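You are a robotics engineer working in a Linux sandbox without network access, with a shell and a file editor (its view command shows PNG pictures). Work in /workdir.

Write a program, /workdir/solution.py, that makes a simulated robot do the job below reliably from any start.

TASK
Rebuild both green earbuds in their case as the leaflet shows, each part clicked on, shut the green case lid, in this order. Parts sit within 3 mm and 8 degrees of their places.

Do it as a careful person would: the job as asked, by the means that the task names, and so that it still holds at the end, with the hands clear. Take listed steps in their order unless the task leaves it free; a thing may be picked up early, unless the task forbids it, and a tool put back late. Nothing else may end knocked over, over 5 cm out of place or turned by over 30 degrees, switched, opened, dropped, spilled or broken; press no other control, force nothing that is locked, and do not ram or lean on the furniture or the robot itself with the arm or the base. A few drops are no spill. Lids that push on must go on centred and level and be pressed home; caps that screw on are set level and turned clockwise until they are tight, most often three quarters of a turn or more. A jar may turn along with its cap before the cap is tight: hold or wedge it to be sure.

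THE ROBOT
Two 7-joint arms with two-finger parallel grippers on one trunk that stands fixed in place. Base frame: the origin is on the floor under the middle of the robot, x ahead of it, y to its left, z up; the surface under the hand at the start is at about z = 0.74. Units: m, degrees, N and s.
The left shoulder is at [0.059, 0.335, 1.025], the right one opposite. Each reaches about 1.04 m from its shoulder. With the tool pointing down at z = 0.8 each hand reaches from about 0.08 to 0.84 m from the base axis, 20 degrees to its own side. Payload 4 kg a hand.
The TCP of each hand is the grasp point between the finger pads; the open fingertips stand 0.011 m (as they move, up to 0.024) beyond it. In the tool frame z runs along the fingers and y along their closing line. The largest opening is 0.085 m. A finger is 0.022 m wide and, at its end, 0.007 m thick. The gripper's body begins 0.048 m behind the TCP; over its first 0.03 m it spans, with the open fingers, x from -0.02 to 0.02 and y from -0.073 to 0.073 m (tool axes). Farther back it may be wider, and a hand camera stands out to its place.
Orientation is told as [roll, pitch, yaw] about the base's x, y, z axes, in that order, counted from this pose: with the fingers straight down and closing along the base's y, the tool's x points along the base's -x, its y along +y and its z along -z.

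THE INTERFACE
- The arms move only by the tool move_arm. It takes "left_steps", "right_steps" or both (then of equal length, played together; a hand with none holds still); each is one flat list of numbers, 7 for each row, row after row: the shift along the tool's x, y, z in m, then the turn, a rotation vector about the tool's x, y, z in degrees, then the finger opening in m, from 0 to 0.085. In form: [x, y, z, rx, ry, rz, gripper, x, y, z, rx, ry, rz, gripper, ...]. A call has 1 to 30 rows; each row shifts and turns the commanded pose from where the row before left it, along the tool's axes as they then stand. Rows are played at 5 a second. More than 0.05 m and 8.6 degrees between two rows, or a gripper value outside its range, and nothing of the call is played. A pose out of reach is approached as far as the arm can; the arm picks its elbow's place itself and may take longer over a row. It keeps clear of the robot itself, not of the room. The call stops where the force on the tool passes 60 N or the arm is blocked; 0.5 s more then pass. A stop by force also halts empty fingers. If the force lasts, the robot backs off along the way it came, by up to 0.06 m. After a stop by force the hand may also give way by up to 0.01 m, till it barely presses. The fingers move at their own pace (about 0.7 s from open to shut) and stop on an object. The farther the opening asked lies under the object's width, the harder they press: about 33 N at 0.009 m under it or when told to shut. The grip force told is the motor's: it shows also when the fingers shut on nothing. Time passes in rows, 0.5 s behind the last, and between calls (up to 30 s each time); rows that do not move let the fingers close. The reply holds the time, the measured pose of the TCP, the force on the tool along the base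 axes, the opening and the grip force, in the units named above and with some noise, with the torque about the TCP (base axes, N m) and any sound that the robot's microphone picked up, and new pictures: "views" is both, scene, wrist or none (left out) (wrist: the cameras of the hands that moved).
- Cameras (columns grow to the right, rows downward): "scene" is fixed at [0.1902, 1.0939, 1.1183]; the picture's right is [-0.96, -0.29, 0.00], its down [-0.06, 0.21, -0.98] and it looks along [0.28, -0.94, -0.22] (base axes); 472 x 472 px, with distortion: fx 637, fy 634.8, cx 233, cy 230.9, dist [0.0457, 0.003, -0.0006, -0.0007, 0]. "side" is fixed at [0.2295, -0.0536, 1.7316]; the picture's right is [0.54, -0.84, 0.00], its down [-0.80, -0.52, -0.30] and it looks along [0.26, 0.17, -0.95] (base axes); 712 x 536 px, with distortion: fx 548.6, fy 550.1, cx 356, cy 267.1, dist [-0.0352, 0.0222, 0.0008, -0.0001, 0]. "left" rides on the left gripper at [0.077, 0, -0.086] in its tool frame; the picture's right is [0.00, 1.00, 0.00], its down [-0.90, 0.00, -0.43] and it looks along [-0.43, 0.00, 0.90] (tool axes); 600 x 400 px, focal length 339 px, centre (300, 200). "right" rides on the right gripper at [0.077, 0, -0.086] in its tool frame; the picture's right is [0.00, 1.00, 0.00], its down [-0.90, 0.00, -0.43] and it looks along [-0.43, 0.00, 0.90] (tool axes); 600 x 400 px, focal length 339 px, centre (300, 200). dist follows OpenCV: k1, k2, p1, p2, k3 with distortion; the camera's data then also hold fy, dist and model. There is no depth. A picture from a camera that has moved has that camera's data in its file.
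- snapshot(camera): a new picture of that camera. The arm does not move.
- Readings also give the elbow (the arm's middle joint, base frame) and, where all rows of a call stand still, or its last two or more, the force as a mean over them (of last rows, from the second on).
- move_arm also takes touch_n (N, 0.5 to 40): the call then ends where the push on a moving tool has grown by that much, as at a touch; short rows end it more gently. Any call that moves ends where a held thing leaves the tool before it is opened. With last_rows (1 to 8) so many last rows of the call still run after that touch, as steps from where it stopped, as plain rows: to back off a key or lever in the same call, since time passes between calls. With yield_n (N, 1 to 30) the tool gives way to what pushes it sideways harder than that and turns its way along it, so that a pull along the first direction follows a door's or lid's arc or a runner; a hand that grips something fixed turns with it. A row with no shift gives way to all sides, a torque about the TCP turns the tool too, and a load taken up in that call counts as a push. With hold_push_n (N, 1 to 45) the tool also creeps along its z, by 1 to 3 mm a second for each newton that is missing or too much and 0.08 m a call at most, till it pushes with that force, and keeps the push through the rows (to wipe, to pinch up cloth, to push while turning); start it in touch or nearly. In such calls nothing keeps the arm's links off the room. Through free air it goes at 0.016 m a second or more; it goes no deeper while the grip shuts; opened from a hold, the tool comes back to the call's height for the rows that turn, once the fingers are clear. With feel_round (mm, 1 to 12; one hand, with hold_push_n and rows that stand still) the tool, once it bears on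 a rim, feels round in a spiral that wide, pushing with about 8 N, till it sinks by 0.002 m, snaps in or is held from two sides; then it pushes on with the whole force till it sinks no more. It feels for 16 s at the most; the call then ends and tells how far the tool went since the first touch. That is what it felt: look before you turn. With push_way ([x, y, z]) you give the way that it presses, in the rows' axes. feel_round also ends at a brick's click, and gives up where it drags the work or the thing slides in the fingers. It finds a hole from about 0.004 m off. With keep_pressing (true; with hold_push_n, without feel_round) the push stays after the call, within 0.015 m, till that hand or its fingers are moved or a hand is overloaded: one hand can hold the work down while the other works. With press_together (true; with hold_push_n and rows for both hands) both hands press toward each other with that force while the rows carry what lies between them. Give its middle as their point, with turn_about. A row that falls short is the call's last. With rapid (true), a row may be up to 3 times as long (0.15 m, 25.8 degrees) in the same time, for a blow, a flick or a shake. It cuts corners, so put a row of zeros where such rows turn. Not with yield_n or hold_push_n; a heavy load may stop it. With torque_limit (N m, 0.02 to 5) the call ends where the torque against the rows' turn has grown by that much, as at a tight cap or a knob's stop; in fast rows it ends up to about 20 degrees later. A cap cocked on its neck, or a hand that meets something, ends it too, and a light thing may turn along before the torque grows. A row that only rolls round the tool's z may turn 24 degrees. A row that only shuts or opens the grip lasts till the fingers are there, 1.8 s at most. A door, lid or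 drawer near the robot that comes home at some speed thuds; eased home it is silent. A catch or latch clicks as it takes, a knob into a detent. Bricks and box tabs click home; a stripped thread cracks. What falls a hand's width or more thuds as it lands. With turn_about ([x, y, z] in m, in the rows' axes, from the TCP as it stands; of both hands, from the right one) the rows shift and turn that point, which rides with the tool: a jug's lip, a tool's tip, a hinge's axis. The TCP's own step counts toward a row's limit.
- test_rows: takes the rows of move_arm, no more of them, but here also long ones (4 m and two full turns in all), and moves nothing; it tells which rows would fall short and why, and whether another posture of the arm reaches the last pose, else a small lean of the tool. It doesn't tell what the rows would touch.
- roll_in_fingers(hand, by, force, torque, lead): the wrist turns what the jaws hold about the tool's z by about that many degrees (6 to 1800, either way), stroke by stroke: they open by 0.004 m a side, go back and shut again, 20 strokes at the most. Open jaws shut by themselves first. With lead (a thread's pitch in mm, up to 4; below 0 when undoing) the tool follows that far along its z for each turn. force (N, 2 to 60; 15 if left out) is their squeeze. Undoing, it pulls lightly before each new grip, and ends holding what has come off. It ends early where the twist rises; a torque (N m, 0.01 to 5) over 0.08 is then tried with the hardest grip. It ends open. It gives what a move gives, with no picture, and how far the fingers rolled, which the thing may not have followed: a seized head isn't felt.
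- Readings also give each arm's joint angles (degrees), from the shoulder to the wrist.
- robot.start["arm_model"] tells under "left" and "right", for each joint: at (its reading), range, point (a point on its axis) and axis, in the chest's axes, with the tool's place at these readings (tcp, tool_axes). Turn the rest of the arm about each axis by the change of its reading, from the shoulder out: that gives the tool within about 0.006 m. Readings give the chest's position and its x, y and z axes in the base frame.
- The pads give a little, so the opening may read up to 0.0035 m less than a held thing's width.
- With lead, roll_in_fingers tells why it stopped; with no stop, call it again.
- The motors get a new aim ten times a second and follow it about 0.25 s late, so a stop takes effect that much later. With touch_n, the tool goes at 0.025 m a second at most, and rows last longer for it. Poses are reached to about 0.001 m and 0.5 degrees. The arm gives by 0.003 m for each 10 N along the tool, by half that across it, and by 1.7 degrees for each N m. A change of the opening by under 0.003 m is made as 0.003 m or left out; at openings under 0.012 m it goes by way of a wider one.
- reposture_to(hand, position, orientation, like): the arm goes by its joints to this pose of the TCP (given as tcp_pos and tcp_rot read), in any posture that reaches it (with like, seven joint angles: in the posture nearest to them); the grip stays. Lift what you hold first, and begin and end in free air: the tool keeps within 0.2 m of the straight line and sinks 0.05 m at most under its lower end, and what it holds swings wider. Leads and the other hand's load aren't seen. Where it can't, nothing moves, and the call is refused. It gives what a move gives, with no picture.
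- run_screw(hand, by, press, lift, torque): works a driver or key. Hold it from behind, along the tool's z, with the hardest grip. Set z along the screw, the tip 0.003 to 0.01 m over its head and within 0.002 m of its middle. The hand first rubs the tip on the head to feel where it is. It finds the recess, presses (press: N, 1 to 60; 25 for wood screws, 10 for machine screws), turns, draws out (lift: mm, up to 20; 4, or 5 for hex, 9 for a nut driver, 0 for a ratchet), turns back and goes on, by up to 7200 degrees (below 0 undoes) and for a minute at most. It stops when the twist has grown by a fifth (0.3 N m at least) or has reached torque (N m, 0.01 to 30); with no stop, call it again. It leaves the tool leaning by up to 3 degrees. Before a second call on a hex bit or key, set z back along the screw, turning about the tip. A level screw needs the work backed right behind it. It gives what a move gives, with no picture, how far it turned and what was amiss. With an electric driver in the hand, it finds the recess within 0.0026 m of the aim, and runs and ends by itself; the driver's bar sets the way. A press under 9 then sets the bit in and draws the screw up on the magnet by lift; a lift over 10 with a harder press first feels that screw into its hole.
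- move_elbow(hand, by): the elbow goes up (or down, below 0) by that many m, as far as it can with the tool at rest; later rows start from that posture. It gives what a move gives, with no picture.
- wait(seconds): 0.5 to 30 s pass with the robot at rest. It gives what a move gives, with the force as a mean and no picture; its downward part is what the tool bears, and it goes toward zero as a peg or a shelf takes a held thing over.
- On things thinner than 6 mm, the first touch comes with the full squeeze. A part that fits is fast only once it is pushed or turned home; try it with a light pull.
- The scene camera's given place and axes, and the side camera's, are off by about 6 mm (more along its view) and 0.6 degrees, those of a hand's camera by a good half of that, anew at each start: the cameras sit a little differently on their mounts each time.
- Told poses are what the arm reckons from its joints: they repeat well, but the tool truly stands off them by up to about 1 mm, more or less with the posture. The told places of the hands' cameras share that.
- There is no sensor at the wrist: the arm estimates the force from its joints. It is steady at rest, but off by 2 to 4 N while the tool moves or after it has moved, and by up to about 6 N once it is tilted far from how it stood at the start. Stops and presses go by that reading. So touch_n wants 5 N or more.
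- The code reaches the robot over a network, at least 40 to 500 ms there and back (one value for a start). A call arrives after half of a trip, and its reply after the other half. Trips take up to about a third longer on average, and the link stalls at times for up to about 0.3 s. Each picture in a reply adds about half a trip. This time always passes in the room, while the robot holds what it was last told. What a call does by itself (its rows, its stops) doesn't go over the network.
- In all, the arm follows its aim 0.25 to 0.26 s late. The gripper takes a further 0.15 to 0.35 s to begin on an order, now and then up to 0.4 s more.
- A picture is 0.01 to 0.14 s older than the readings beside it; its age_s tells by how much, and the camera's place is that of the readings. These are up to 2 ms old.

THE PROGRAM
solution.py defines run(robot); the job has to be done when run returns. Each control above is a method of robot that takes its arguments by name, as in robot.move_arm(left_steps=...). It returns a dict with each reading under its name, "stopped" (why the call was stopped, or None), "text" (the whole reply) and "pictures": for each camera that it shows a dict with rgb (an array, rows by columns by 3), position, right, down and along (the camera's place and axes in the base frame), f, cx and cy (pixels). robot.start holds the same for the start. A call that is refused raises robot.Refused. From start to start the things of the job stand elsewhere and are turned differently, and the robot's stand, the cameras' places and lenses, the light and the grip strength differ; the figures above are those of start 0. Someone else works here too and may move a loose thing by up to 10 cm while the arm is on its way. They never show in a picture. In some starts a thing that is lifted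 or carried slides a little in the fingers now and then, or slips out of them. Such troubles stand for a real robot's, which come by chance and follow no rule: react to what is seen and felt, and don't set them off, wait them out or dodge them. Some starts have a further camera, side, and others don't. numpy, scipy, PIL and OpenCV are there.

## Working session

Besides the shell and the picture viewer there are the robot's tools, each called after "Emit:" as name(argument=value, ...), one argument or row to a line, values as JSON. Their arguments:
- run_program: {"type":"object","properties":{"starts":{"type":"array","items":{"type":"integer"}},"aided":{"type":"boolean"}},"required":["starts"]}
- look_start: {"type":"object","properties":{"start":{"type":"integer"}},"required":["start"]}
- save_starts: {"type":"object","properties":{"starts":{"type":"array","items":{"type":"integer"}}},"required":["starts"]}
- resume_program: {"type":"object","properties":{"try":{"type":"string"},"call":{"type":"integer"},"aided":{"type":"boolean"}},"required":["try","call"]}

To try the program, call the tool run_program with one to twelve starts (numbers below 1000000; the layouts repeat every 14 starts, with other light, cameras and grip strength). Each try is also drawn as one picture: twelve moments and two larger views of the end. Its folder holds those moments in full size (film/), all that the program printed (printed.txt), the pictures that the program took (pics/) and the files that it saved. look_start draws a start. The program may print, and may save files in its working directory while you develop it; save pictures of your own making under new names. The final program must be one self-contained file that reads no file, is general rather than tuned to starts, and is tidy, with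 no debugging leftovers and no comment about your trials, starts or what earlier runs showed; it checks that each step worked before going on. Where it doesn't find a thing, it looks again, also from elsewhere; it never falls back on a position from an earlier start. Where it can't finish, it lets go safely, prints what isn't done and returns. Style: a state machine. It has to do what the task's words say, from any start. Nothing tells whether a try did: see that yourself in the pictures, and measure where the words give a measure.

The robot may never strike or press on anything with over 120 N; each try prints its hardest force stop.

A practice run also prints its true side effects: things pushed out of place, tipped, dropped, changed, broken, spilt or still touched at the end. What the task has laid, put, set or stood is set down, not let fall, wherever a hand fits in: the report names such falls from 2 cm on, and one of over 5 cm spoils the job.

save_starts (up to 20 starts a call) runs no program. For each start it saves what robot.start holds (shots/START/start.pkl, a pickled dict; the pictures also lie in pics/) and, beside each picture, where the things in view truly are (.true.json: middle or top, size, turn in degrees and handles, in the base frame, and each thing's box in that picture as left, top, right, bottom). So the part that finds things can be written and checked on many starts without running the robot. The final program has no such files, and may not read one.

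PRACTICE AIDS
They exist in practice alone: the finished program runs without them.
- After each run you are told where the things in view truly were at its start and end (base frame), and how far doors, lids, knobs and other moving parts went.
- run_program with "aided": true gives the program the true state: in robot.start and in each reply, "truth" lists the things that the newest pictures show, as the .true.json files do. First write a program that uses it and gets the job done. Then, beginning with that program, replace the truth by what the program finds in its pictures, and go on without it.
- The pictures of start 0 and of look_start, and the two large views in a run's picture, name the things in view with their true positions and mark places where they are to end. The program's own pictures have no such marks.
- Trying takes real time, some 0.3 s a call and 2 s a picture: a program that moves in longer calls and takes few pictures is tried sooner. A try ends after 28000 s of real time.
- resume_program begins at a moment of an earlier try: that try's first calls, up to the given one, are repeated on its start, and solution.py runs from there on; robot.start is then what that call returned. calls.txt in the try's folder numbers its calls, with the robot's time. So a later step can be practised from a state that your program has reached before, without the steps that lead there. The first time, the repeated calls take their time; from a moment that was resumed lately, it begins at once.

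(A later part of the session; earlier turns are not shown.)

Emit:
run_program(
  starts=[200,201,202,203,204,205,206,207,208,209,210,211],
)

```text
start 200: the program ran to its end; ended at 2124 s after 1505 calls; force stops 0; side effects: none; picture: runs/069_start200/film.png
truly, at the start (base frame, m): earbud body middle [0.661, -0.15, 0.742], turned 86.0 degrees; earbud body middle [0.457, -0.092, 0.746], turned -18.0 degrees; stick battery middle [0.594, 0.142, 0.746], turned -105.0 degrees; stem board middle [0.504, 0.141, 0.745], turned -70.0 degrees; stem lid middle [0.568, 0.235, 0.747], turned -111.0 degrees; earbud speaker middle [0.624, 0.139, 0.747], turned 4.0 degrees; earbud dome middle [0.495, 0.099, 0.751], turned 70.0 degrees; soft ear tip middle [0.455, 0.054, 0.748], turned -99.0 degrees; stick battery middle [0.539, 0.018, 0.748], turned -64.0 degrees; stem board middle [0.519, -0.024, 0.747], turned -102.0 degrees; stem lid middle [0.581, -0.043, 0.747], turned -99.0 degrees; earbud speaker middle [0.423, 0.051, 0.743], turned 140.0 degrees; earbud dome middle [0.47, 0.015, 0.751], turned 121.0 degrees; soft ear tip middle [0.419, 0.102, 0.744], turned -80.0 degrees; green case lid middle [0.611, 0.08, 0.777], turned to 106.0 degrees (shut 0.0, open 106.0); green earbud case middle [0.558, 0.08, 0.748], turned -90.0 degrees
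truly, at the end (base frame, m): earbud body middle [0.56, 0.066, 0.751], turned -179.0 degrees; earbud body middle [0.56, 0.094, 0.751], turned 180.0 degrees; stick battery middle [0.569, 0.066, 0.753], turned -179.0 degrees; stem board middle [0.569, 0.066, 0.756], turned -179.0 degrees; stem lid middle [0.569, 0.066, 0.756], turned -179.0 degrees; earbud speaker middle [0.547, 0.066, 0.755], turned -39.0 degrees; earbud dome middle [0.547, 0.066, 0.761], turned -45.0 degrees; soft ear tip middle [0.547, 0.066, 0.767], turned 178.0 degrees; stick battery middle [0.569, 0.094, 0.753], turned 0.0 degrees; stem board middle [0.569, 0.094, 0.756], turned 180.0 degrees; stem lid middle [0.569, 0.094, 0.756], turned 0.0 degrees; earbud speaker middle [0.547, 0.094, 0.754], turned 140.0 degrees; earbud dome middle [0.547, 0.094, 0.761], turned 120.0 degrees; soft ear tip middle [0.547, 0.094, 0.767], turned -80.0 degrees; green case lid middle [0.558, 0.08, 0.768], turned to -0.0 degrees (shut 0.0, open 106.0); orange lead middle [0.42, -0.412, 0.742]
truly, parts that move: green case lid turns from 0 (shut) to 106 (open) degrees: 106 at the start, -0 to 106 on the way, -0 at the end
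bring: the part slipped from the fingers
grasp: the fingers missed the stem board
Both earbuds are built and the lid is shut.

start 201: the program ran to its end; ended at 1850 s after 1375 calls; force stops 0; side effects: none; picture: runs/069_start201/film.png
truly, at the start (base frame, m): earbud body middle [0.678, 0.214, 0.747], turned 15.0 degrees; earbud body middle [0.454, -0.117, 0.742], turned -34.0 degrees; stick battery middle [0.568, 0.184, 0.746], turned -70.0 degrees; stem board middle [0.615, 0.105, 0.747], turned -83.0 degrees; stem lid middle [0.649, 0.15, 0.747], turned -100.0 degrees; earbud speaker middle [0.449, 0.108, 0.743], turned 87.0 degrees; earbud dome middle [0.499, 0.173, 0.75], turned -72.0 degrees; soft ear tip middle [0.555, 0.089, 0.748], turned -170.0 degrees; stick battery middle [0.531, 0.02, 0.746], turned -113.0 degrees; stem board middle [0.611, -0.039, 0.748], turned -118.0 degrees; stem lid middle [0.533, -0.031, 0.747], turned -79.0 degrees; earbud speaker middle [0.612, 0.19, 0.747], turned 138.0 degrees; earbud dome middle [0.664, -0.205, 0.747], turned 69.0 degrees; soft ear tip middle [0.653, -0.107, 0.748], turned 32.0 degrees; green case lid middle [0.661, 0.03, 0.777], turned to 106.0 degrees (shut 0.0, open 106.0); purple wide plug middle [0.581, -0.318, 0.744], turned -90.0 degrees
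truly, at the end (base frame, m): earbud body middle [0.609, 0.017, 0.751], turned -179.0 degrees; earbud body middle [0.609, 0.044, 0.751], turned 179.0 degrees; stick battery middle [0.619, 0.017, 0.753], turned -179.0 degrees; stem board middle [0.619, 0.044, 0.756], turned 0.0 degrees; stem lid middle [0.618, 0.017, 0.756], turned -179.0 degrees; earbud speaker middle [0.597, 0.044, 0.754], turned 86.0 degrees; earbud dome middle [0.596, 0.017, 0.761], turned -73.0 degrees; soft ear tip middle [0.596, 0.017, 0.767], turned 180.0 degrees; stick battery middle [0.619, 0.044, 0.753], turned 0.0 degrees; stem board middle [0.619, 0.017, 0.756], turned -179.0 degrees; stem lid middle [0.619, 0.044, 0.756], turned 180.0 degrees; earbud speaker middle [0.596, 0.017, 0.755], turned 162.0 degrees; earbud dome middle [0.597, 0.044, 0.761], turned 69.0 degrees; soft ear tip middle [0.597, 0.044, 0.767], turned 34.0 degrees; green case lid middle [0.608, 0.03, 0.768], turned to -0.0 degrees (shut 0.0, open 106.0); orange lead middle [0.47, -0.462, 0.742]
truly, parts that move: green case lid turns from 0 (shut) to 106 (open) degrees: 106 at the start, -0 to 106.2 on the way, -0 at the end
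grasp: the fingers missed the earbud body
study: the stick battery is not where it was seen
Both earbuds are built and the lid is shut.

start 202: the program ran to its end; ended at 1841 s after 1357 calls; force stops 0; side effects: none; picture: runs/069_start202/film.png
truly, at the start (base frame, m): earbud body middle [0.548, 0.001, 0.746], turned -165.0 degrees; earbud body middle [0.464, 0.113, 0.742], turned -85.0 degrees; stick battery middle [0.644, -0.009, 0.746], turned -113.0 degrees; stem board middle [0.619, 0.091, 0.745], turned -102.0 degrees; stem lid middle [0.641, 0.044, 0.747], turned -96.0 degrees; earbud speaker middle [0.699, -0.037, 0.743], turned -84.0 degrees; earbud dome middle [0.402, -0.025, 0.747], turned 165.0 degrees; soft ear tip middle [0.54, -0.058, 0.748], turned -157.0 degrees; stick battery middle [0.529, -0.187, 0.747], turned -87.0 degrees; stem board middle [0.598, -0.132, 0.747], turned -83.0 degrees; stem lid middle [0.643, -0.193, 0.747], turned -104.0 degrees; earbud speaker middle [0.697, -0.29, 0.743], turned -58.0 degrees; earbud dome middle [0.458, -0.042, 0.747], turned 27.0 degrees; soft ear tip middle [0.533, -0.122, 0.748], turned -130.0 degrees; green case lid middle [0.661, -0.07, 0.777], turned to 106.0 degrees (shut 0.0, open 106.0); purple wide plug middle [0.581, -0.418, 0.744], turned -90.0 degrees
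truly, at the end (base frame, m): earbud body middle [0.61, -0.083, 0.751], turned -180.0 degrees; earbud body middle [0.61, -0.055, 0.751], turned 180.0 degrees; stick battery middle [0.619, -0.082, 0.753], turned 0.0 degrees; stem board middle [0.619, -0.055, 0.756], turned 180.0 degrees; stem lid middle [0.619, -0.082, 0.756], turned -180.0 degrees; earbud speaker middle [0.597, -0.083, 0.755], turned -82.0 degrees; earbud dome middle [0.597, -0.083, 0.761], turned 166.0 degrees; soft ear tip middle [0.597, -0.083, 0.767], turned -156.0 degrees; stick battery middle [0.619, -0.055, 0.753], turned -180.0 degrees; stem board middle [0.619, -0.082, 0.756], turned 1.0 degrees; stem lid middle [0.619, -0.055, 0.756], turned 0.0 degrees; earbud speaker middle [0.597, -0.055, 0.755], turned -59.0 degrees; earbud dome middle [0.597, -0.055, 0.761], turned 27.0 degrees; soft ear tip middle [0.597, -0.055, 0.767], turned -131.0 degrees; green case lid middle [0.608, -0.069, 0.768], turned to -0.0 degrees (shut 0.0, open 106.0); purple lead middle [0.47, -0.444, 0.742]
truly, parts that move: green case lid turns from 0 (shut) to 106 (open) degrees: 106 at the start, -0 to 106 on the way, -0 at the end
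set_down: the part slipped from the fingers
grasp: the part slipped from the fingers
Both earbuds are built and the lid is shut.

start 203: the program ran to its end; ended at 2122 s after 1498 calls; force stops 0; side effects: none; picture: runs/069_start203/film.png
truly, at the start (base frame, m): earbud body middle [0.406, 0.129, 0.742], turned -31.0 degrees; earbud body middle [0.528, 0.232, 0.747], turned -3.0 degrees; stick battery middle [0.59, 0.146, 0.746], turned -96.0 degrees; stem board middle [0.531, 0.139, 0.746], turned -79.0 degrees; stem lid middle [0.604, 0.201, 0.747], turned -67.0 degrees; earbud speaker middle [0.483, 0.125, 0.747], turned -28.0 degrees; earbud dome middle [0.387, 0.231, 0.747], turned -104.0 degrees; soft ear tip middle [0.476, 0.074, 0.748], turned 67.0 degrees; stick battery middle [0.603, -0.036, 0.746], turned -107.0 degrees; stem board middle [0.596, 0.007, 0.745], turned -114.0 degrees; stem lid middle [0.577, -0.047, 0.747], turned -92.0 degrees; earbud speaker middle [0.504, 0.034, 0.747], turned 44.0 degrees; earbud dome middle [0.568, -0.186, 0.747], turned 149.0 degrees; soft ear tip middle [0.42, 0.033, 0.744], turned 147.0 degrees; green case lid middle [0.611, 0.08, 0.777], turned to 106.0 degrees (shut 0.0, open 106.0); green earbud case middle [0.558, 0.08, 0.748], turned -90.0 degrees
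truly, at the end (base frame, m): earbud body middle [0.56, 0.094, 0.751], turned -180.0 degrees; earbud body middle [0.56, 0.067, 0.751], turned -180.0 degrees; stick battery middle [0.569, 0.094, 0.753], turned 0.0 degrees; stem board middle [0.569, 0.094, 0.756], turned -180.0 degrees; stem lid middle [0.569, 0.094, 0.756], turned -180.0 degrees; earbud speaker middle [0.547, 0.094, 0.755], turned -31.0 degrees; earbud dome middle [0.547, 0.094, 0.761], turned -105.0 degrees; soft ear tip middle [0.547, 0.066, 0.767], turned 94.0 degrees; stick battery middle [0.569, 0.067, 0.753], turned 0.0 degrees; stem board middle [0.569, 0.067, 0.756], turned -180.0 degrees; stem lid middle [0.569, 0.067, 0.756], turned 1.0 degrees; earbud speaker middle [0.547, 0.066, 0.755], turned 45.0 degrees; soft ear tip middle [0.547, 0.094, 0.767], turned 145.0 degrees; green case lid middle [0.559, 0.08, 0.768], turned to -0.0 degrees (shut 0.0, open 106.0); orange lead middle [0.42, -0.412, 0.742]; purple lead middle [0.42, -0.294, 0.742]
truly, parts that move: green case lid turns from 0 (shut) to 106 (open) degrees: 106 at the start, -0 to 106 on the way, -0 at the end
bring: the part slipped from the fingers
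insert: the part slipped from the fingers
Both earbuds are built and the lid is shut.

start 204: the program ran to its end; ended at 1507 s after 1197 calls; force stops 0; side effects: none; picture: runs/069_start204/film.png
truly, at the start (base frame, m): earbud body middle [0.483, -0.179, 0.746], turned -30.0 degrees; earbud body middle [0.375, 0.013, 0.742], turned -54.0 degrees; stick battery middle [0.491, -0.081, 0.746], turned -69.0 degrees; stem board middle [0.519, -0.061, 0.745], turned -81.0 degrees; stem lid middle [0.554, -0.038, 0.748], turned -69.0 degrees; earbud speaker middle [0.36, 0.101, 0.743], turned 106.0 degrees; earbud dome middle [0.652, -0.198, 0.747], turned -170.0 degrees; soft ear tip middle [0.602, -0.028, 0.748], turned 118.0 degrees; stick battery middle [0.602, -0.226, 0.746], turned -57.0 degrees; stem board middle [0.537, -0.196, 0.747], turned -80.0 degrees; stem lid middle [0.587, -0.273, 0.747], turned -81.0 degrees; earbud speaker middle [0.404, -0.344, 0.743], turned 94.0 degrees; earbud dome middle [0.595, 0.034, 0.751], turned 25.0 degrees; soft ear tip middle [0.492, 0.005, 0.748], turned 27.0 degrees; green case lid middle [0.611, -0.12, 0.777], turned to 106.0 degrees (shut 0.0, open 106.0); purple wide plug middle [0.531, -0.468, 0.744], turned -90.0 degrees
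truly, at the end (base frame, m): earbud body middle [0.56, -0.132, 0.751], turned -180.0 degrees; earbud body middle [0.56, -0.106, 0.751], turned 180.0 degrees; stick battery middle [0.569, -0.106, 0.753], turned 0.0 degrees; stem board middle [0.569, -0.132, 0.756], turned -180.0 degrees; stem lid middle [0.569, -0.132, 0.756], turned 180.0 degrees; earbud speaker middle [0.547, -0.133, 0.755], turned 105.0 degrees; earbud dome middle [0.547, -0.133, 0.761], turned -165.0 degrees; soft ear tip middle [0.547, -0.106, 0.767], turned 115.0 degrees; stick battery middle [0.569, -0.132, 0.753], turned 1.0 degrees; stem board middle [0.569, -0.106, 0.756], turned -1.0 degrees; stem lid middle [0.569, -0.106, 0.756], turned 0.0 degrees; earbud dome middle [0.547, -0.106, 0.761], turned 25.0 degrees; soft ear tip middle [0.547, -0.133, 0.767], turned -36.0 degrees; green case lid middle [0.559, -0.12, 0.768], turned to -0.0 degrees (shut 0.0, open 106.0); purple lead middle [0.42, -0.494, 0.742]; orange lead middle [0.42, -0.612, 0.742]
truly, parts that move: green case lid turns from 0 (shut) to 106 (open) degrees: 106 at the start, -0 to 106 on the way, -0 at the end
Both earbuds are built and the lid is shut.

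start 205: the program ran to its end; ended at 1840 s after 1390 calls; force stops 0; side effects: none; picture: runs/069_start205/film.png
truly, at the start (base frame, m): earbud body middle [0.388, -0.018, 0.742], turned -6.0 degrees; earbud body middle [0.617, 0.182, 0.746], turned -27.0 degrees; stick battery middle [0.534, 0.149, 0.749], turned -105.0 degrees; stem board middle [0.479, 0.072, 0.745], turned -113.0 degrees; stem lid middle [0.491, 0.132, 0.747], turned -90.0 degrees; earbud speaker middle [0.586, 0.137, 0.747], turned -1.0 degrees; earbud dome middle [0.456, 0.118, 0.751], turned 41.0 degrees; soft ear tip middle [0.585, 0.309, 0.744], turned -72.0 degrees; stick battery middle [0.48, -0.038, 0.747], turned -89.0 degrees; stem board middle [0.55, 0.007, 0.747], turned -103.0 degrees; stem lid middle [0.496, 0.011, 0.747], turned -88.0 degrees; earbud speaker middle [0.403, 0.145, 0.743], turned -54.0 degrees; earbud dome middle [0.556, -0.149, 0.747], turned -108.0 degrees; soft ear tip middle [0.603, -0.059, 0.748], turned -163.0 degrees; green case lid middle [0.611, 0.08, 0.777], turned to 106.0 degrees (shut 0.0, open 106.0); purple wide plug middle [0.53, -0.268, 0.744], turned -90.0 degrees
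truly, at the end (base frame, m): earbud body middle [0.56, 0.094, 0.751], turned 180.0 degrees; earbud body middle [0.56, 0.066, 0.751], turned -180.0 degrees; stick battery middle [0.569, 0.093, 0.753], turned -1.0 degrees; stem board middle [0.569, 0.093, 0.756], turned 0.0 degrees; stem lid middle [0.569, 0.093, 0.756], turned -1.0 degrees; earbud speaker middle [0.547, 0.066, 0.754], turned -149.0 degrees; earbud dome middle [0.547, 0.094, 0.761], turned -4.0 degrees; soft ear tip middle [0.547, 0.094, 0.767], turned -73.0 degrees; stick battery middle [0.569, 0.066, 0.753], turned -180.0 degrees; stem board middle [0.569, 0.066, 0.756], turned 0.0 degrees; stem lid middle [0.569, 0.066, 0.756], turned 0.0 degrees; earbud speaker middle [0.547, 0.094, 0.754], turned -57.0 degrees; earbud dome middle [0.547, 0.066, 0.761], turned -108.0 degrees; soft ear tip middle [0.547, 0.066, 0.767], turned -163.0 degrees; green case lid middle [0.558, 0.08, 0.768], turned to -0.0 degrees (shut 0.0, open 106.0); orange lead middle [0.42, -0.412, 0.742]
truly, parts that move: green case lid turns from 0 (shut) to 106 (open) degrees: 106 at the start, -0 to 106 on the way, -0 at the end
grasp: the part slipped from the fingers
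Both earbuds are built and the lid is shut.

start 206: the program ran to its end; ended at 1659 s after 1296 calls; force stops 0; side effects: none; picture: runs/069_start206/film.png
truly, at the start (base frame, m): earbud body middle [0.525, 0.134, 0.745], turned 107.0 degrees; earbud body middle [0.458, -0.024, 0.742], turned 177.0 degrees; stick battery middle [0.54, -0.014, 0.746], turned -94.0 degrees; stem board middle [0.549, 0.06, 0.745], turned -101.0 degrees; stem lid middle [0.603, 0.036, 0.747], turned -73.0 degrees; earbud speaker middle [0.475, -0.132, 0.743], turned -125.0 degrees; earbud dome middle [0.587, 0.086, 0.751], turned -66.0 degrees; soft ear tip middle [0.62, 0.151, 0.744], turned 133.0 degrees; stick battery middle [0.641, -0.177, 0.746], turned -95.0 degrees; stem board middle [0.586, -0.15, 0.747], turned -107.0 degrees; stem lid middle [0.607, -0.218, 0.747], turned -85.0 degrees; earbud speaker middle [0.562, -0.276, 0.743], turned 132.0 degrees; earbud dome middle [0.538, -0.165, 0.751], turned -137.0 degrees; soft ear tip middle [0.413, -0.159, 0.744], turned -97.0 degrees; green case lid middle [0.661, -0.07, 0.777], turned to 106.0 degrees (shut 0.0, open 106.0); purple wide plug middle [0.581, -0.418, 0.744], turned -90.0 degrees
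truly, at the end (base frame, m): earbud body middle [0.61, -0.056, 0.751], turned 180.0 degrees; earbud body middle [0.611, -0.083, 0.751], turned -180.0 degrees; stick battery middle [0.619, -0.056, 0.753], turned 180.0 degrees; stem board middle [0.62, -0.083, 0.756], turned 179.0 degrees; stem lid middle [0.619, -0.056, 0.756], turned 0.0 degrees; earbud speaker middle [0.597, -0.056, 0.755], turned -124.0 degrees; earbud dome middle [0.597, -0.056, 0.761], turned -66.0 degrees; soft ear tip middle [0.598, -0.083, 0.767], turned 140.0 degrees; stick battery middle [0.62, -0.083, 0.753], turned 0.0 degrees; stem board middle [0.619, -0.056, 0.756], turned -1.0 degrees; stem lid middle [0.62, -0.083, 0.756], turned -1.0 degrees; earbud speaker middle [0.598, -0.083, 0.755], turned -139.0 degrees; earbud dome middle [0.598, -0.083, 0.761], turned -2.0 degrees; soft ear tip middle [0.597, -0.056, 0.767], turned -91.0 degrees; green case lid middle [0.609, -0.07, 0.768], turned to -0.0 degrees (shut 0.0, open 106.0); purple lead middle [0.47, -0.444, 0.742]
truly, parts that move: green case lid turns from 0 (shut) to 106 (open) degrees: 106 at the start, -0 to 106 on the way, -0 at the end
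Both earbuds are built and the lid is shut.

start 207: the program ran to its end; ended at 2329 s after 1519 calls; force stops 0; side effects: none; picture: runs/069_start207/film.png
truly, at the start (base frame, m): earbud body middle [0.445, 0.135, 0.745], turned -36.0 degrees; earbud body middle [0.666, -0.088, 0.742], turned -85.0 degrees; stick battery middle [0.597, 0.094, 0.746], turned -54.0 degrees; stem board middle [0.522, 0.059, 0.745], turned -94.0 degrees; stem lid middle [0.57, 0.044, 0.749], turned -95.0 degrees; earbud speaker middle [0.483, -0.097, 0.747], turned -98.0 degrees; earbud dome middle [0.448, -0.149, 0.749], turned 17.0 degrees; soft ear tip middle [0.463, 0.22, 0.744], turned 115.0 degrees; stick battery middle [0.521, -0.082, 0.746], turned -91.0 degrees; stem board middle [0.528, -0.148, 0.749], turned -81.0 degrees; stem lid middle [0.572, -0.124, 0.747], turned -69.0 degrees; earbud speaker middle [0.666, -0.197, 0.743], turned 35.0 degrees; earbud dome middle [0.378, -0.172, 0.747], turned -53.0 degrees; soft ear tip middle [0.485, 0.072, 0.748], turned -163.0 degrees; green case lid middle [0.611, -0.02, 0.777], turned to 106.0 degrees (shut 0.0, open 106.0); purple wide plug middle [0.531, -0.368, 0.744], turned -90.0 degrees
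truly, at the end (base frame, m): earbud body middle [0.56, -0.006, 0.751], turned 180.0 degrees; earbud body middle [0.561, -0.033, 0.751], turned -180.0 degrees; stick battery middle [0.57, -0.033, 0.753], turned 0.0 degrees; stem board middle [0.57, -0.033, 0.756], turned -180.0 degrees; stem lid middle [0.569, -0.006, 0.756], turned 0.0 degrees; earbud speaker middle [0.547, -0.006, 0.754], turned -53.0 degrees; earbud dome middle [0.547, -0.006, 0.761], turned -165.0 degrees; soft ear tip middle [0.548, -0.033, 0.767], turned 71.0 degrees; stick battery middle [0.569, -0.006, 0.753], turned 179.0 degrees; stem board middle [0.569, -0.006, 0.756], turned 180.0 degrees; stem lid middle [0.57, -0.033, 0.756], turned 0.0 degrees; earbud speaker middle [0.548, -0.033, 0.755], turned 35.0 degrees; earbud dome middle [0.548, -0.033, 0.761], turned -50.0 degrees; soft ear tip middle [0.547, -0.006, 0.767], turned -72.0 degrees; green case lid middle [0.559, -0.02, 0.768], turned to -0.0 degrees (shut 0.0, open 106.0); purple lead middle [0.42, -0.394, 0.742]
truly, parts that move: green case lid turns from 0 (shut) to 106 (open) degrees: 106 at the start, -0 to 106 on the way, -0 at the end
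study: the dome is not where it was seen
set_down: the part slipped from the fingers
bring: the ear tip has slid in the fingers
Both earbuds are built and the lid is shut.

start 208: the program ran to its end; ended at 1858 s after 1506 calls; force stops 0; side effects: none; picture: runs/069_start208/film.png
truly, at the start (base frame, m): earbud body middle [0.621, -0.124, 0.746], turned -54.0 degrees; earbud body middle [0.653, 0.215, 0.742], turned -178.0 degrees; stick battery middle [0.522, 0.042, 0.746], turned -65.0 degrees; stem board middle [0.485, 0.006, 0.745], turned -115.0 degrees; stem lid middle [0.577, 0.107, 0.747], turned -65.0 degrees; earbud speaker middle [0.657, 0.083, 0.743], turned 101.0 degrees; earbud dome middle [0.504, -0.09, 0.751], turned -19.0 degrees; soft ear tip middle [0.484, -0.151, 0.748], turned 130.0 degrees; stick battery middle [0.549, -0.092, 0.748], turned -117.0 degrees; stem board middle [0.576, -0.102, 0.746], turned -89.0 degrees; stem lid middle [0.585, -0.179, 0.747], turned -90.0 degrees; earbud speaker middle [0.374, -0.024, 0.743], turned 80.0 degrees; earbud dome middle [0.622, 0.133, 0.751], turned -169.0 degrees; soft ear tip middle [0.656, -0.252, 0.744], turned -7.0 degrees; green case lid middle [0.611, -0.02, 0.777], turned to 106.0 degrees (shut 0.0, open 106.0); purple wide plug middle [0.531, -0.368, 0.744], turned -90.0 degrees
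truly, at the end (base frame, m): earbud body middle [0.56, -0.033, 0.751], turned -179.0 degrees; earbud body middle [0.56, -0.007, 0.751], turned -180.0 degrees; stick battery middle [0.569, -0.033, 0.753], turned 2.0 degrees; stem board middle [0.569, -0.006, 0.756], turned -1.0 degrees; stem lid middle [0.569, -0.033, 0.756], turned 1.0 degrees; earbud speaker middle [0.547, -0.033, 0.755], turned 102.0 degrees; earbud dome middle [0.547, -0.033, 0.761], turned -16.0 degrees; soft ear tip middle [0.547, -0.007, 0.767], turned 56.0 degrees; stick battery middle [0.569, -0.006, 0.753], turned 0.0 degrees; stem board middle [0.569, -0.033, 0.756], turned 1.0 degrees; stem lid middle [0.569, -0.006, 0.756], turned 0.0 degrees; earbud speaker middle [0.547, -0.007, 0.755], turned 80.0 degrees; earbud dome middle [0.547, -0.007, 0.761], turned 37.0 degrees; soft ear tip middle [0.547, -0.033, 0.767], turned 36.0 degrees; green case lid middle [0.559, -0.02, 0.768], turned to -0.0 degrees (shut 0.0, open 106.0); purple lead middle [0.42, -0.394, 0.742]
truly, parts that move: green case lid turns from 0 (shut) to 106 (open) degrees: 106 at the start, -0 to 106.1 on the way, -0 at the end
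insert: the part slipped from the fingers
insert: the part slipped from the fingers
bring: the ear tip has slid in the fingers
Both earbuds are built and the lid is shut.

start 209: the program ran to its end; ended at 3397 s after 2028 calls; force stops 0; side effects: none; picture: runs/069_start209/film.png
truly, at the start (base frame, m): earbud body middle [0.676, -0.035, 0.746], turned 134.0 degrees; earbud body middle [0.439, -0.122, 0.742], turned 116.0 degrees; stick battery middle [0.536, -0.033, 0.746], turned -75.0 degrees; stem board middle [0.611, -0.007, 0.748], turned -93.0 degrees; stem lid middle [0.624, 0.054, 0.747], turned -120.0 degrees; earbud speaker middle [0.567, 0.084, 0.747], turned 113.0 degrees; earbud dome middle [0.666, 0.153, 0.747], turned 172.0 degrees; soft ear tip middle [0.504, 0.151, 0.744], turned 115.0 degrees; stick battery middle [0.539, -0.233, 0.746], turned -89.0 degrees; stem board middle [0.566, -0.176, 0.749], turned -67.0 degrees; stem lid middle [0.619, -0.208, 0.747], turned -58.0 degrees; earbud speaker middle [0.746, -0.115, 0.743], turned 102.0 degrees; earbud dome middle [0.537, 0.018, 0.751], turned -5.0 degrees; soft ear tip middle [0.556, -0.115, 0.748], turned -102.0 degrees; green case lid middle [0.661, -0.07, 0.777], turned to 106.0 degrees (shut 0.0, open 106.0); green earbud case middle [0.608, -0.07, 0.748], turned -90.0 degrees
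truly, at the end (base frame, m): earbud body middle [0.588, 0.08, 0.747], turned -180.0 degrees; earbud body middle [0.544, 0.051, 0.751], turned 161.0 degrees; stick battery middle [0.536, -0.033, 0.746], turned -75.0 degrees; stem board middle [0.611, -0.007, 0.748], turned -93.0 degrees; stem lid middle [0.624, 0.054, 0.747], turned -120.0 degrees; earbud speaker middle [0.611, -0.058, 0.754], turned 89.0 degrees; earbud dome middle [0.666, 0.153, 0.747], turned 172.0 degrees; soft ear tip middle [0.504, 0.151, 0.744], turned 115.0 degrees; stick battery middle [0.539, -0.233, 0.746], turned -89.0 degrees; stem board middle [0.566, -0.176, 0.749], turned -67.0 degrees; stem lid middle [0.619, -0.208, 0.747], turned -58.0 degrees; earbud speaker middle [0.746, -0.115, 0.743], turned 102.0 degrees; earbud dome middle [0.537, 0.018, 0.751], turned -5.0 degrees; soft ear tip middle [0.556, -0.115, 0.748], turned -102.0 degrees; green case lid middle [0.661, -0.071, 0.777], turned to 106.0 degrees (shut 0.0, open 106.0); purple lead middle [0.47, -0.444, 0.742]
truly, parts that move: green case lid turns from 0 (shut) to 106 (open) degrees: 106 at the start, 106 to 106 on the way, 106 at the end
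bring: the earbud body has slid in the fingers
grasp: the fingers did not come down on the floor
grasp: the fingers did not come down on the floor
bring: the earbud body has slid in the fingers
grasp: the fingers did not come down on the floor
grasp: the part slipped from the fingers
grasp: the fingers did not come down on the floor
grasp: the fingers did not come down on the floor
grasp: the fingers did not come down on the floor
press_home: the earbud body did not go home
insert: something is in the way of the right hand
put_aside: the right arm fell short
insert: the part slipped from the fingers
bring: the part slipped from the fingers
grasp: the fingers missed the earbud body
grasp: the fingers missed the earbud body
grasp: the fingers missed the earbud body
grasp: the fingers missed the earbud body
grasp: the left arm fell short
grasp: the left arm fell short
insert: something is in the way of the right hand
put_aside: the right arm fell short
grasp: the fingers missed the earbud body
Not done: the earbud body of the left earbud.
Not done: the earbud body of the right earbud.
Not done: the stick battery of the left earbud.
Not done: the stick battery of the right earbud.
Not done: the stem board of the left earbud.
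Not done: the stem board of the right earbud.
Not done: the stem lid of the left earbud.
Not done: the stem lid of the right earbud.
Not done: the speaker of the left earbud.
Not done: the speaker of the right earbud.
Not done: the dome of the left earbud.
Not done: the dome of the right earbud.
Not done: the ear tip of the left earbud.
Not done: the ear tip of the right earbud.
Not done: shutting the lid.

start 210: the program ran to its end; ended at 3833 s after 2939 calls; force stops 0; side effects: none; picture: runs/069_start210/film.png
truly, at the start (base frame, m): earbud body middle [0.527, -0.205, 0.742], turned -73.0 degrees; earbud body middle [0.477, 0.048, 0.742], turned -10.0 degrees; stick battery middle [0.561, 0.088, 0.746], turned -75.0 degrees; stem board middle [0.542, 0.151, 0.747], turned -94.0 degrees; stem lid middle [0.628, 0.173, 0.747], turned -110.0 degrees; earbud speaker middle [0.408, 0.044, 0.743], turned 81.0 degrees; earbud dome middle [0.446, 0.21, 0.747], turned 99.0 degrees; soft ear tip middle [0.625, -0.362, 0.745], turned -28.0 degrees; stick battery middle [0.553, -0.024, 0.746], turned -110.0 degrees; stem board middle [0.587, -0.052, 0.747], turned -106.0 degrees; stem lid middle [0.647, -0.059, 0.747], turned -109.0 degrees; earbud speaker middle [0.538, 0.015, 0.747], turned -101.0 degrees; earbud dome middle [0.448, -0.016, 0.747], turned -56.0 degrees; soft ear tip middle [0.701, -0.007, 0.744], turned 163.0 degrees; green case lid middle [0.661, 0.03, 0.777], turned to 106.0 degrees (shut 0.0, open 106.0); green earbud case middle [0.608, 0.03, 0.748], turned -90.0 degrees
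truly, at the end (base frame, m): earbud body middle [0.61, 0.016, 0.751], turned -179.0 degrees; earbud body middle [0.61, 0.044, 0.751], turned 180.0 degrees; stick battery middle [0.619, 0.017, 0.753], turned 0.0 degrees; stem board middle [0.542, 0.15, 0.745], turned -90.0 degrees; stem lid middle [0.628, 0.173, 0.747], turned -110.0 degrees; earbud speaker middle [0.408, 0.044, 0.743], turned 81.0 degrees; earbud dome middle [0.446, 0.21, 0.747], turned 99.0 degrees; soft ear tip middle [0.625, -0.362, 0.745], turned -28.0 degrees; stick battery middle [0.619, 0.044, 0.753], turned 0.0 degrees; stem board middle [0.619, 0.044, 0.756], turned 0.0 degrees; stem lid middle [0.647, -0.059, 0.747], turned -109.0 degrees; earbud speaker middle [0.538, 0.015, 0.747], turned -101.0 degrees; earbud dome middle [0.448, -0.016, 0.747], turned -56.0 degrees; soft ear tip middle [0.701, -0.007, 0.744], turned 163.0 degrees; green case lid middle [0.662, 0.03, 0.777], turned to 106.0 degrees (shut 0.0, open 106.0); orange lead middle [0.47, -0.462, 0.742]
truly, parts that move: green case lid turns from 0 (shut) to 106 (open) degrees: 106 at the start, 105.3 to 106 on the way, 106 at the end
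No stem board is in sight.
study: the stem board is not where it was seen
study: the stem board is not where it was seen
study: the stem board is not where it was seen
study: the stem board is not where it was seen
study: the stem board is not where it was seen
study: the stem board is not where it was seen
study: the stem board is not where it was seen
study: the stem board is not where it was seen
grasp: the fingers missed the stem board
study: the stem board is not where it was seen
study: the stem board is not where it was seen
study: the stem board is not where it was seen
study: the stem board is not where it was seen
study: the stem board is not where it was seen
study: the stem board is not where it was seen
study: the stem board is not where it was seen
study: the stem board is not where it was seen
study: the stem board is not where it was seen
study: the stem board is not where it was seen
study: the stem board is not where it was seen
study: the stem board is not where it was seen
study: the stem board is not where it was seen
study: the stem board is not where it was seen
study: the stem board is not where it was seen
study: the stem board is not where it was seen
Not done: the stem board of the right earbud.
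Not done: the stem lid of the left earbud.
Not done: the stem lid of the right earbud.
Not done: the speaker of the left earbud.
Not done: the speaker of the right earbud.
Not done: the dome of the left earbud.
Not done: the dome of the right earbud.
Not done: the ear tip of the left earbud.
Not done: the ear tip of the right earbud.
Not done: shutting the lid.

start 211: the program ran to its end; ended at 2180 s after 1401 calls; force stops 0; side effects: none; picture: runs/069_start211/film.png
truly, at the start (base frame, m): earbud body middle [0.389, -0.254, 0.742], turned -175.0 degrees; earbud body middle [0.583, -0.386, 0.742], turned 37.0 degrees; stick battery middle [0.587, 0.039, 0.746], turned -63.0 degrees; stem board middle [0.57, -0.017, 0.745], turned -85.0 degrees; stem lid middle [0.485, -0.102, 0.747], turned -94.0 degrees; earbud speaker middle [0.342, -0.193, 0.743], turned -131.0 degrees; earbud dome middle [0.669, 0.111, 0.747], turned 68.0 degrees; soft ear tip middle [0.384, 0.0, 0.744], turned -31.0 degrees; stick battery middle [0.498, -0.226, 0.746], turned -98.0 degrees; stem board middle [0.566, -0.191, 0.748], turned -68.0 degrees; stem lid middle [0.575, -0.262, 0.747], turned -79.0 degrees; earbud speaker middle [0.491, -0.17, 0.747], turned 84.0 degrees; earbud dome middle [0.639, -0.01, 0.749], turned 52.0 degrees; soft ear tip middle [0.41, -0.195, 0.744], turned -171.0 degrees; green case lid middle [0.611, -0.12, 0.777], turned to 106.0 degrees (shut 0.0, open 106.0); green earbud case middle [0.558, -0.12, 0.748], turned -90.0 degrees
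truly, at the end (base frame, m): earbud body middle [0.56, -0.105, 0.751], turned -180.0 degrees; earbud body middle [0.56, -0.133, 0.751], turned 179.0 degrees; stick battery middle [0.569, -0.133, 0.753], turned 0.0 degrees; stem board middle [0.569, -0.133, 0.756], turned 1.0 degrees; stem lid middle [0.569, -0.105, 0.756], turned 0.0 degrees; earbud speaker middle [0.547, -0.105, 0.755], turned -70.0 degrees; earbud dome middle [0.547, -0.105, 0.761], turned 70.0 degrees; soft ear tip middle [0.547, -0.105, 0.767], turned -32.0 degrees; stick battery middle [0.569, -0.105, 0.753], turned -1.0 degrees; stem board middle [0.569, -0.105, 0.756], turned 179.0 degrees; stem lid middle [0.569, -0.133, 0.756], turned -1.0 degrees; earbud speaker middle [0.547, -0.132, 0.755], turned 83.0 degrees; earbud dome middle [0.547, -0.132, 0.761], turned 44.0 degrees; soft ear tip middle [0.547, -0.132, 0.767], turned -173.0 degrees; green case lid middle [0.559, -0.119, 0.768], turned to -0.0 degrees (shut 0.0, open 106.0); purple lead middle [0.42, -0.494, 0.742]
truly, parts that move: green case lid turns from 0 (shut) to 106 (open) degrees: 106 at the start, 0 to 106 on the way, -0 at the end
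study: the stem lid is not where it was seen
study: the stem board is not where it was seen
Both earbuds are built and the lid is shut.
```

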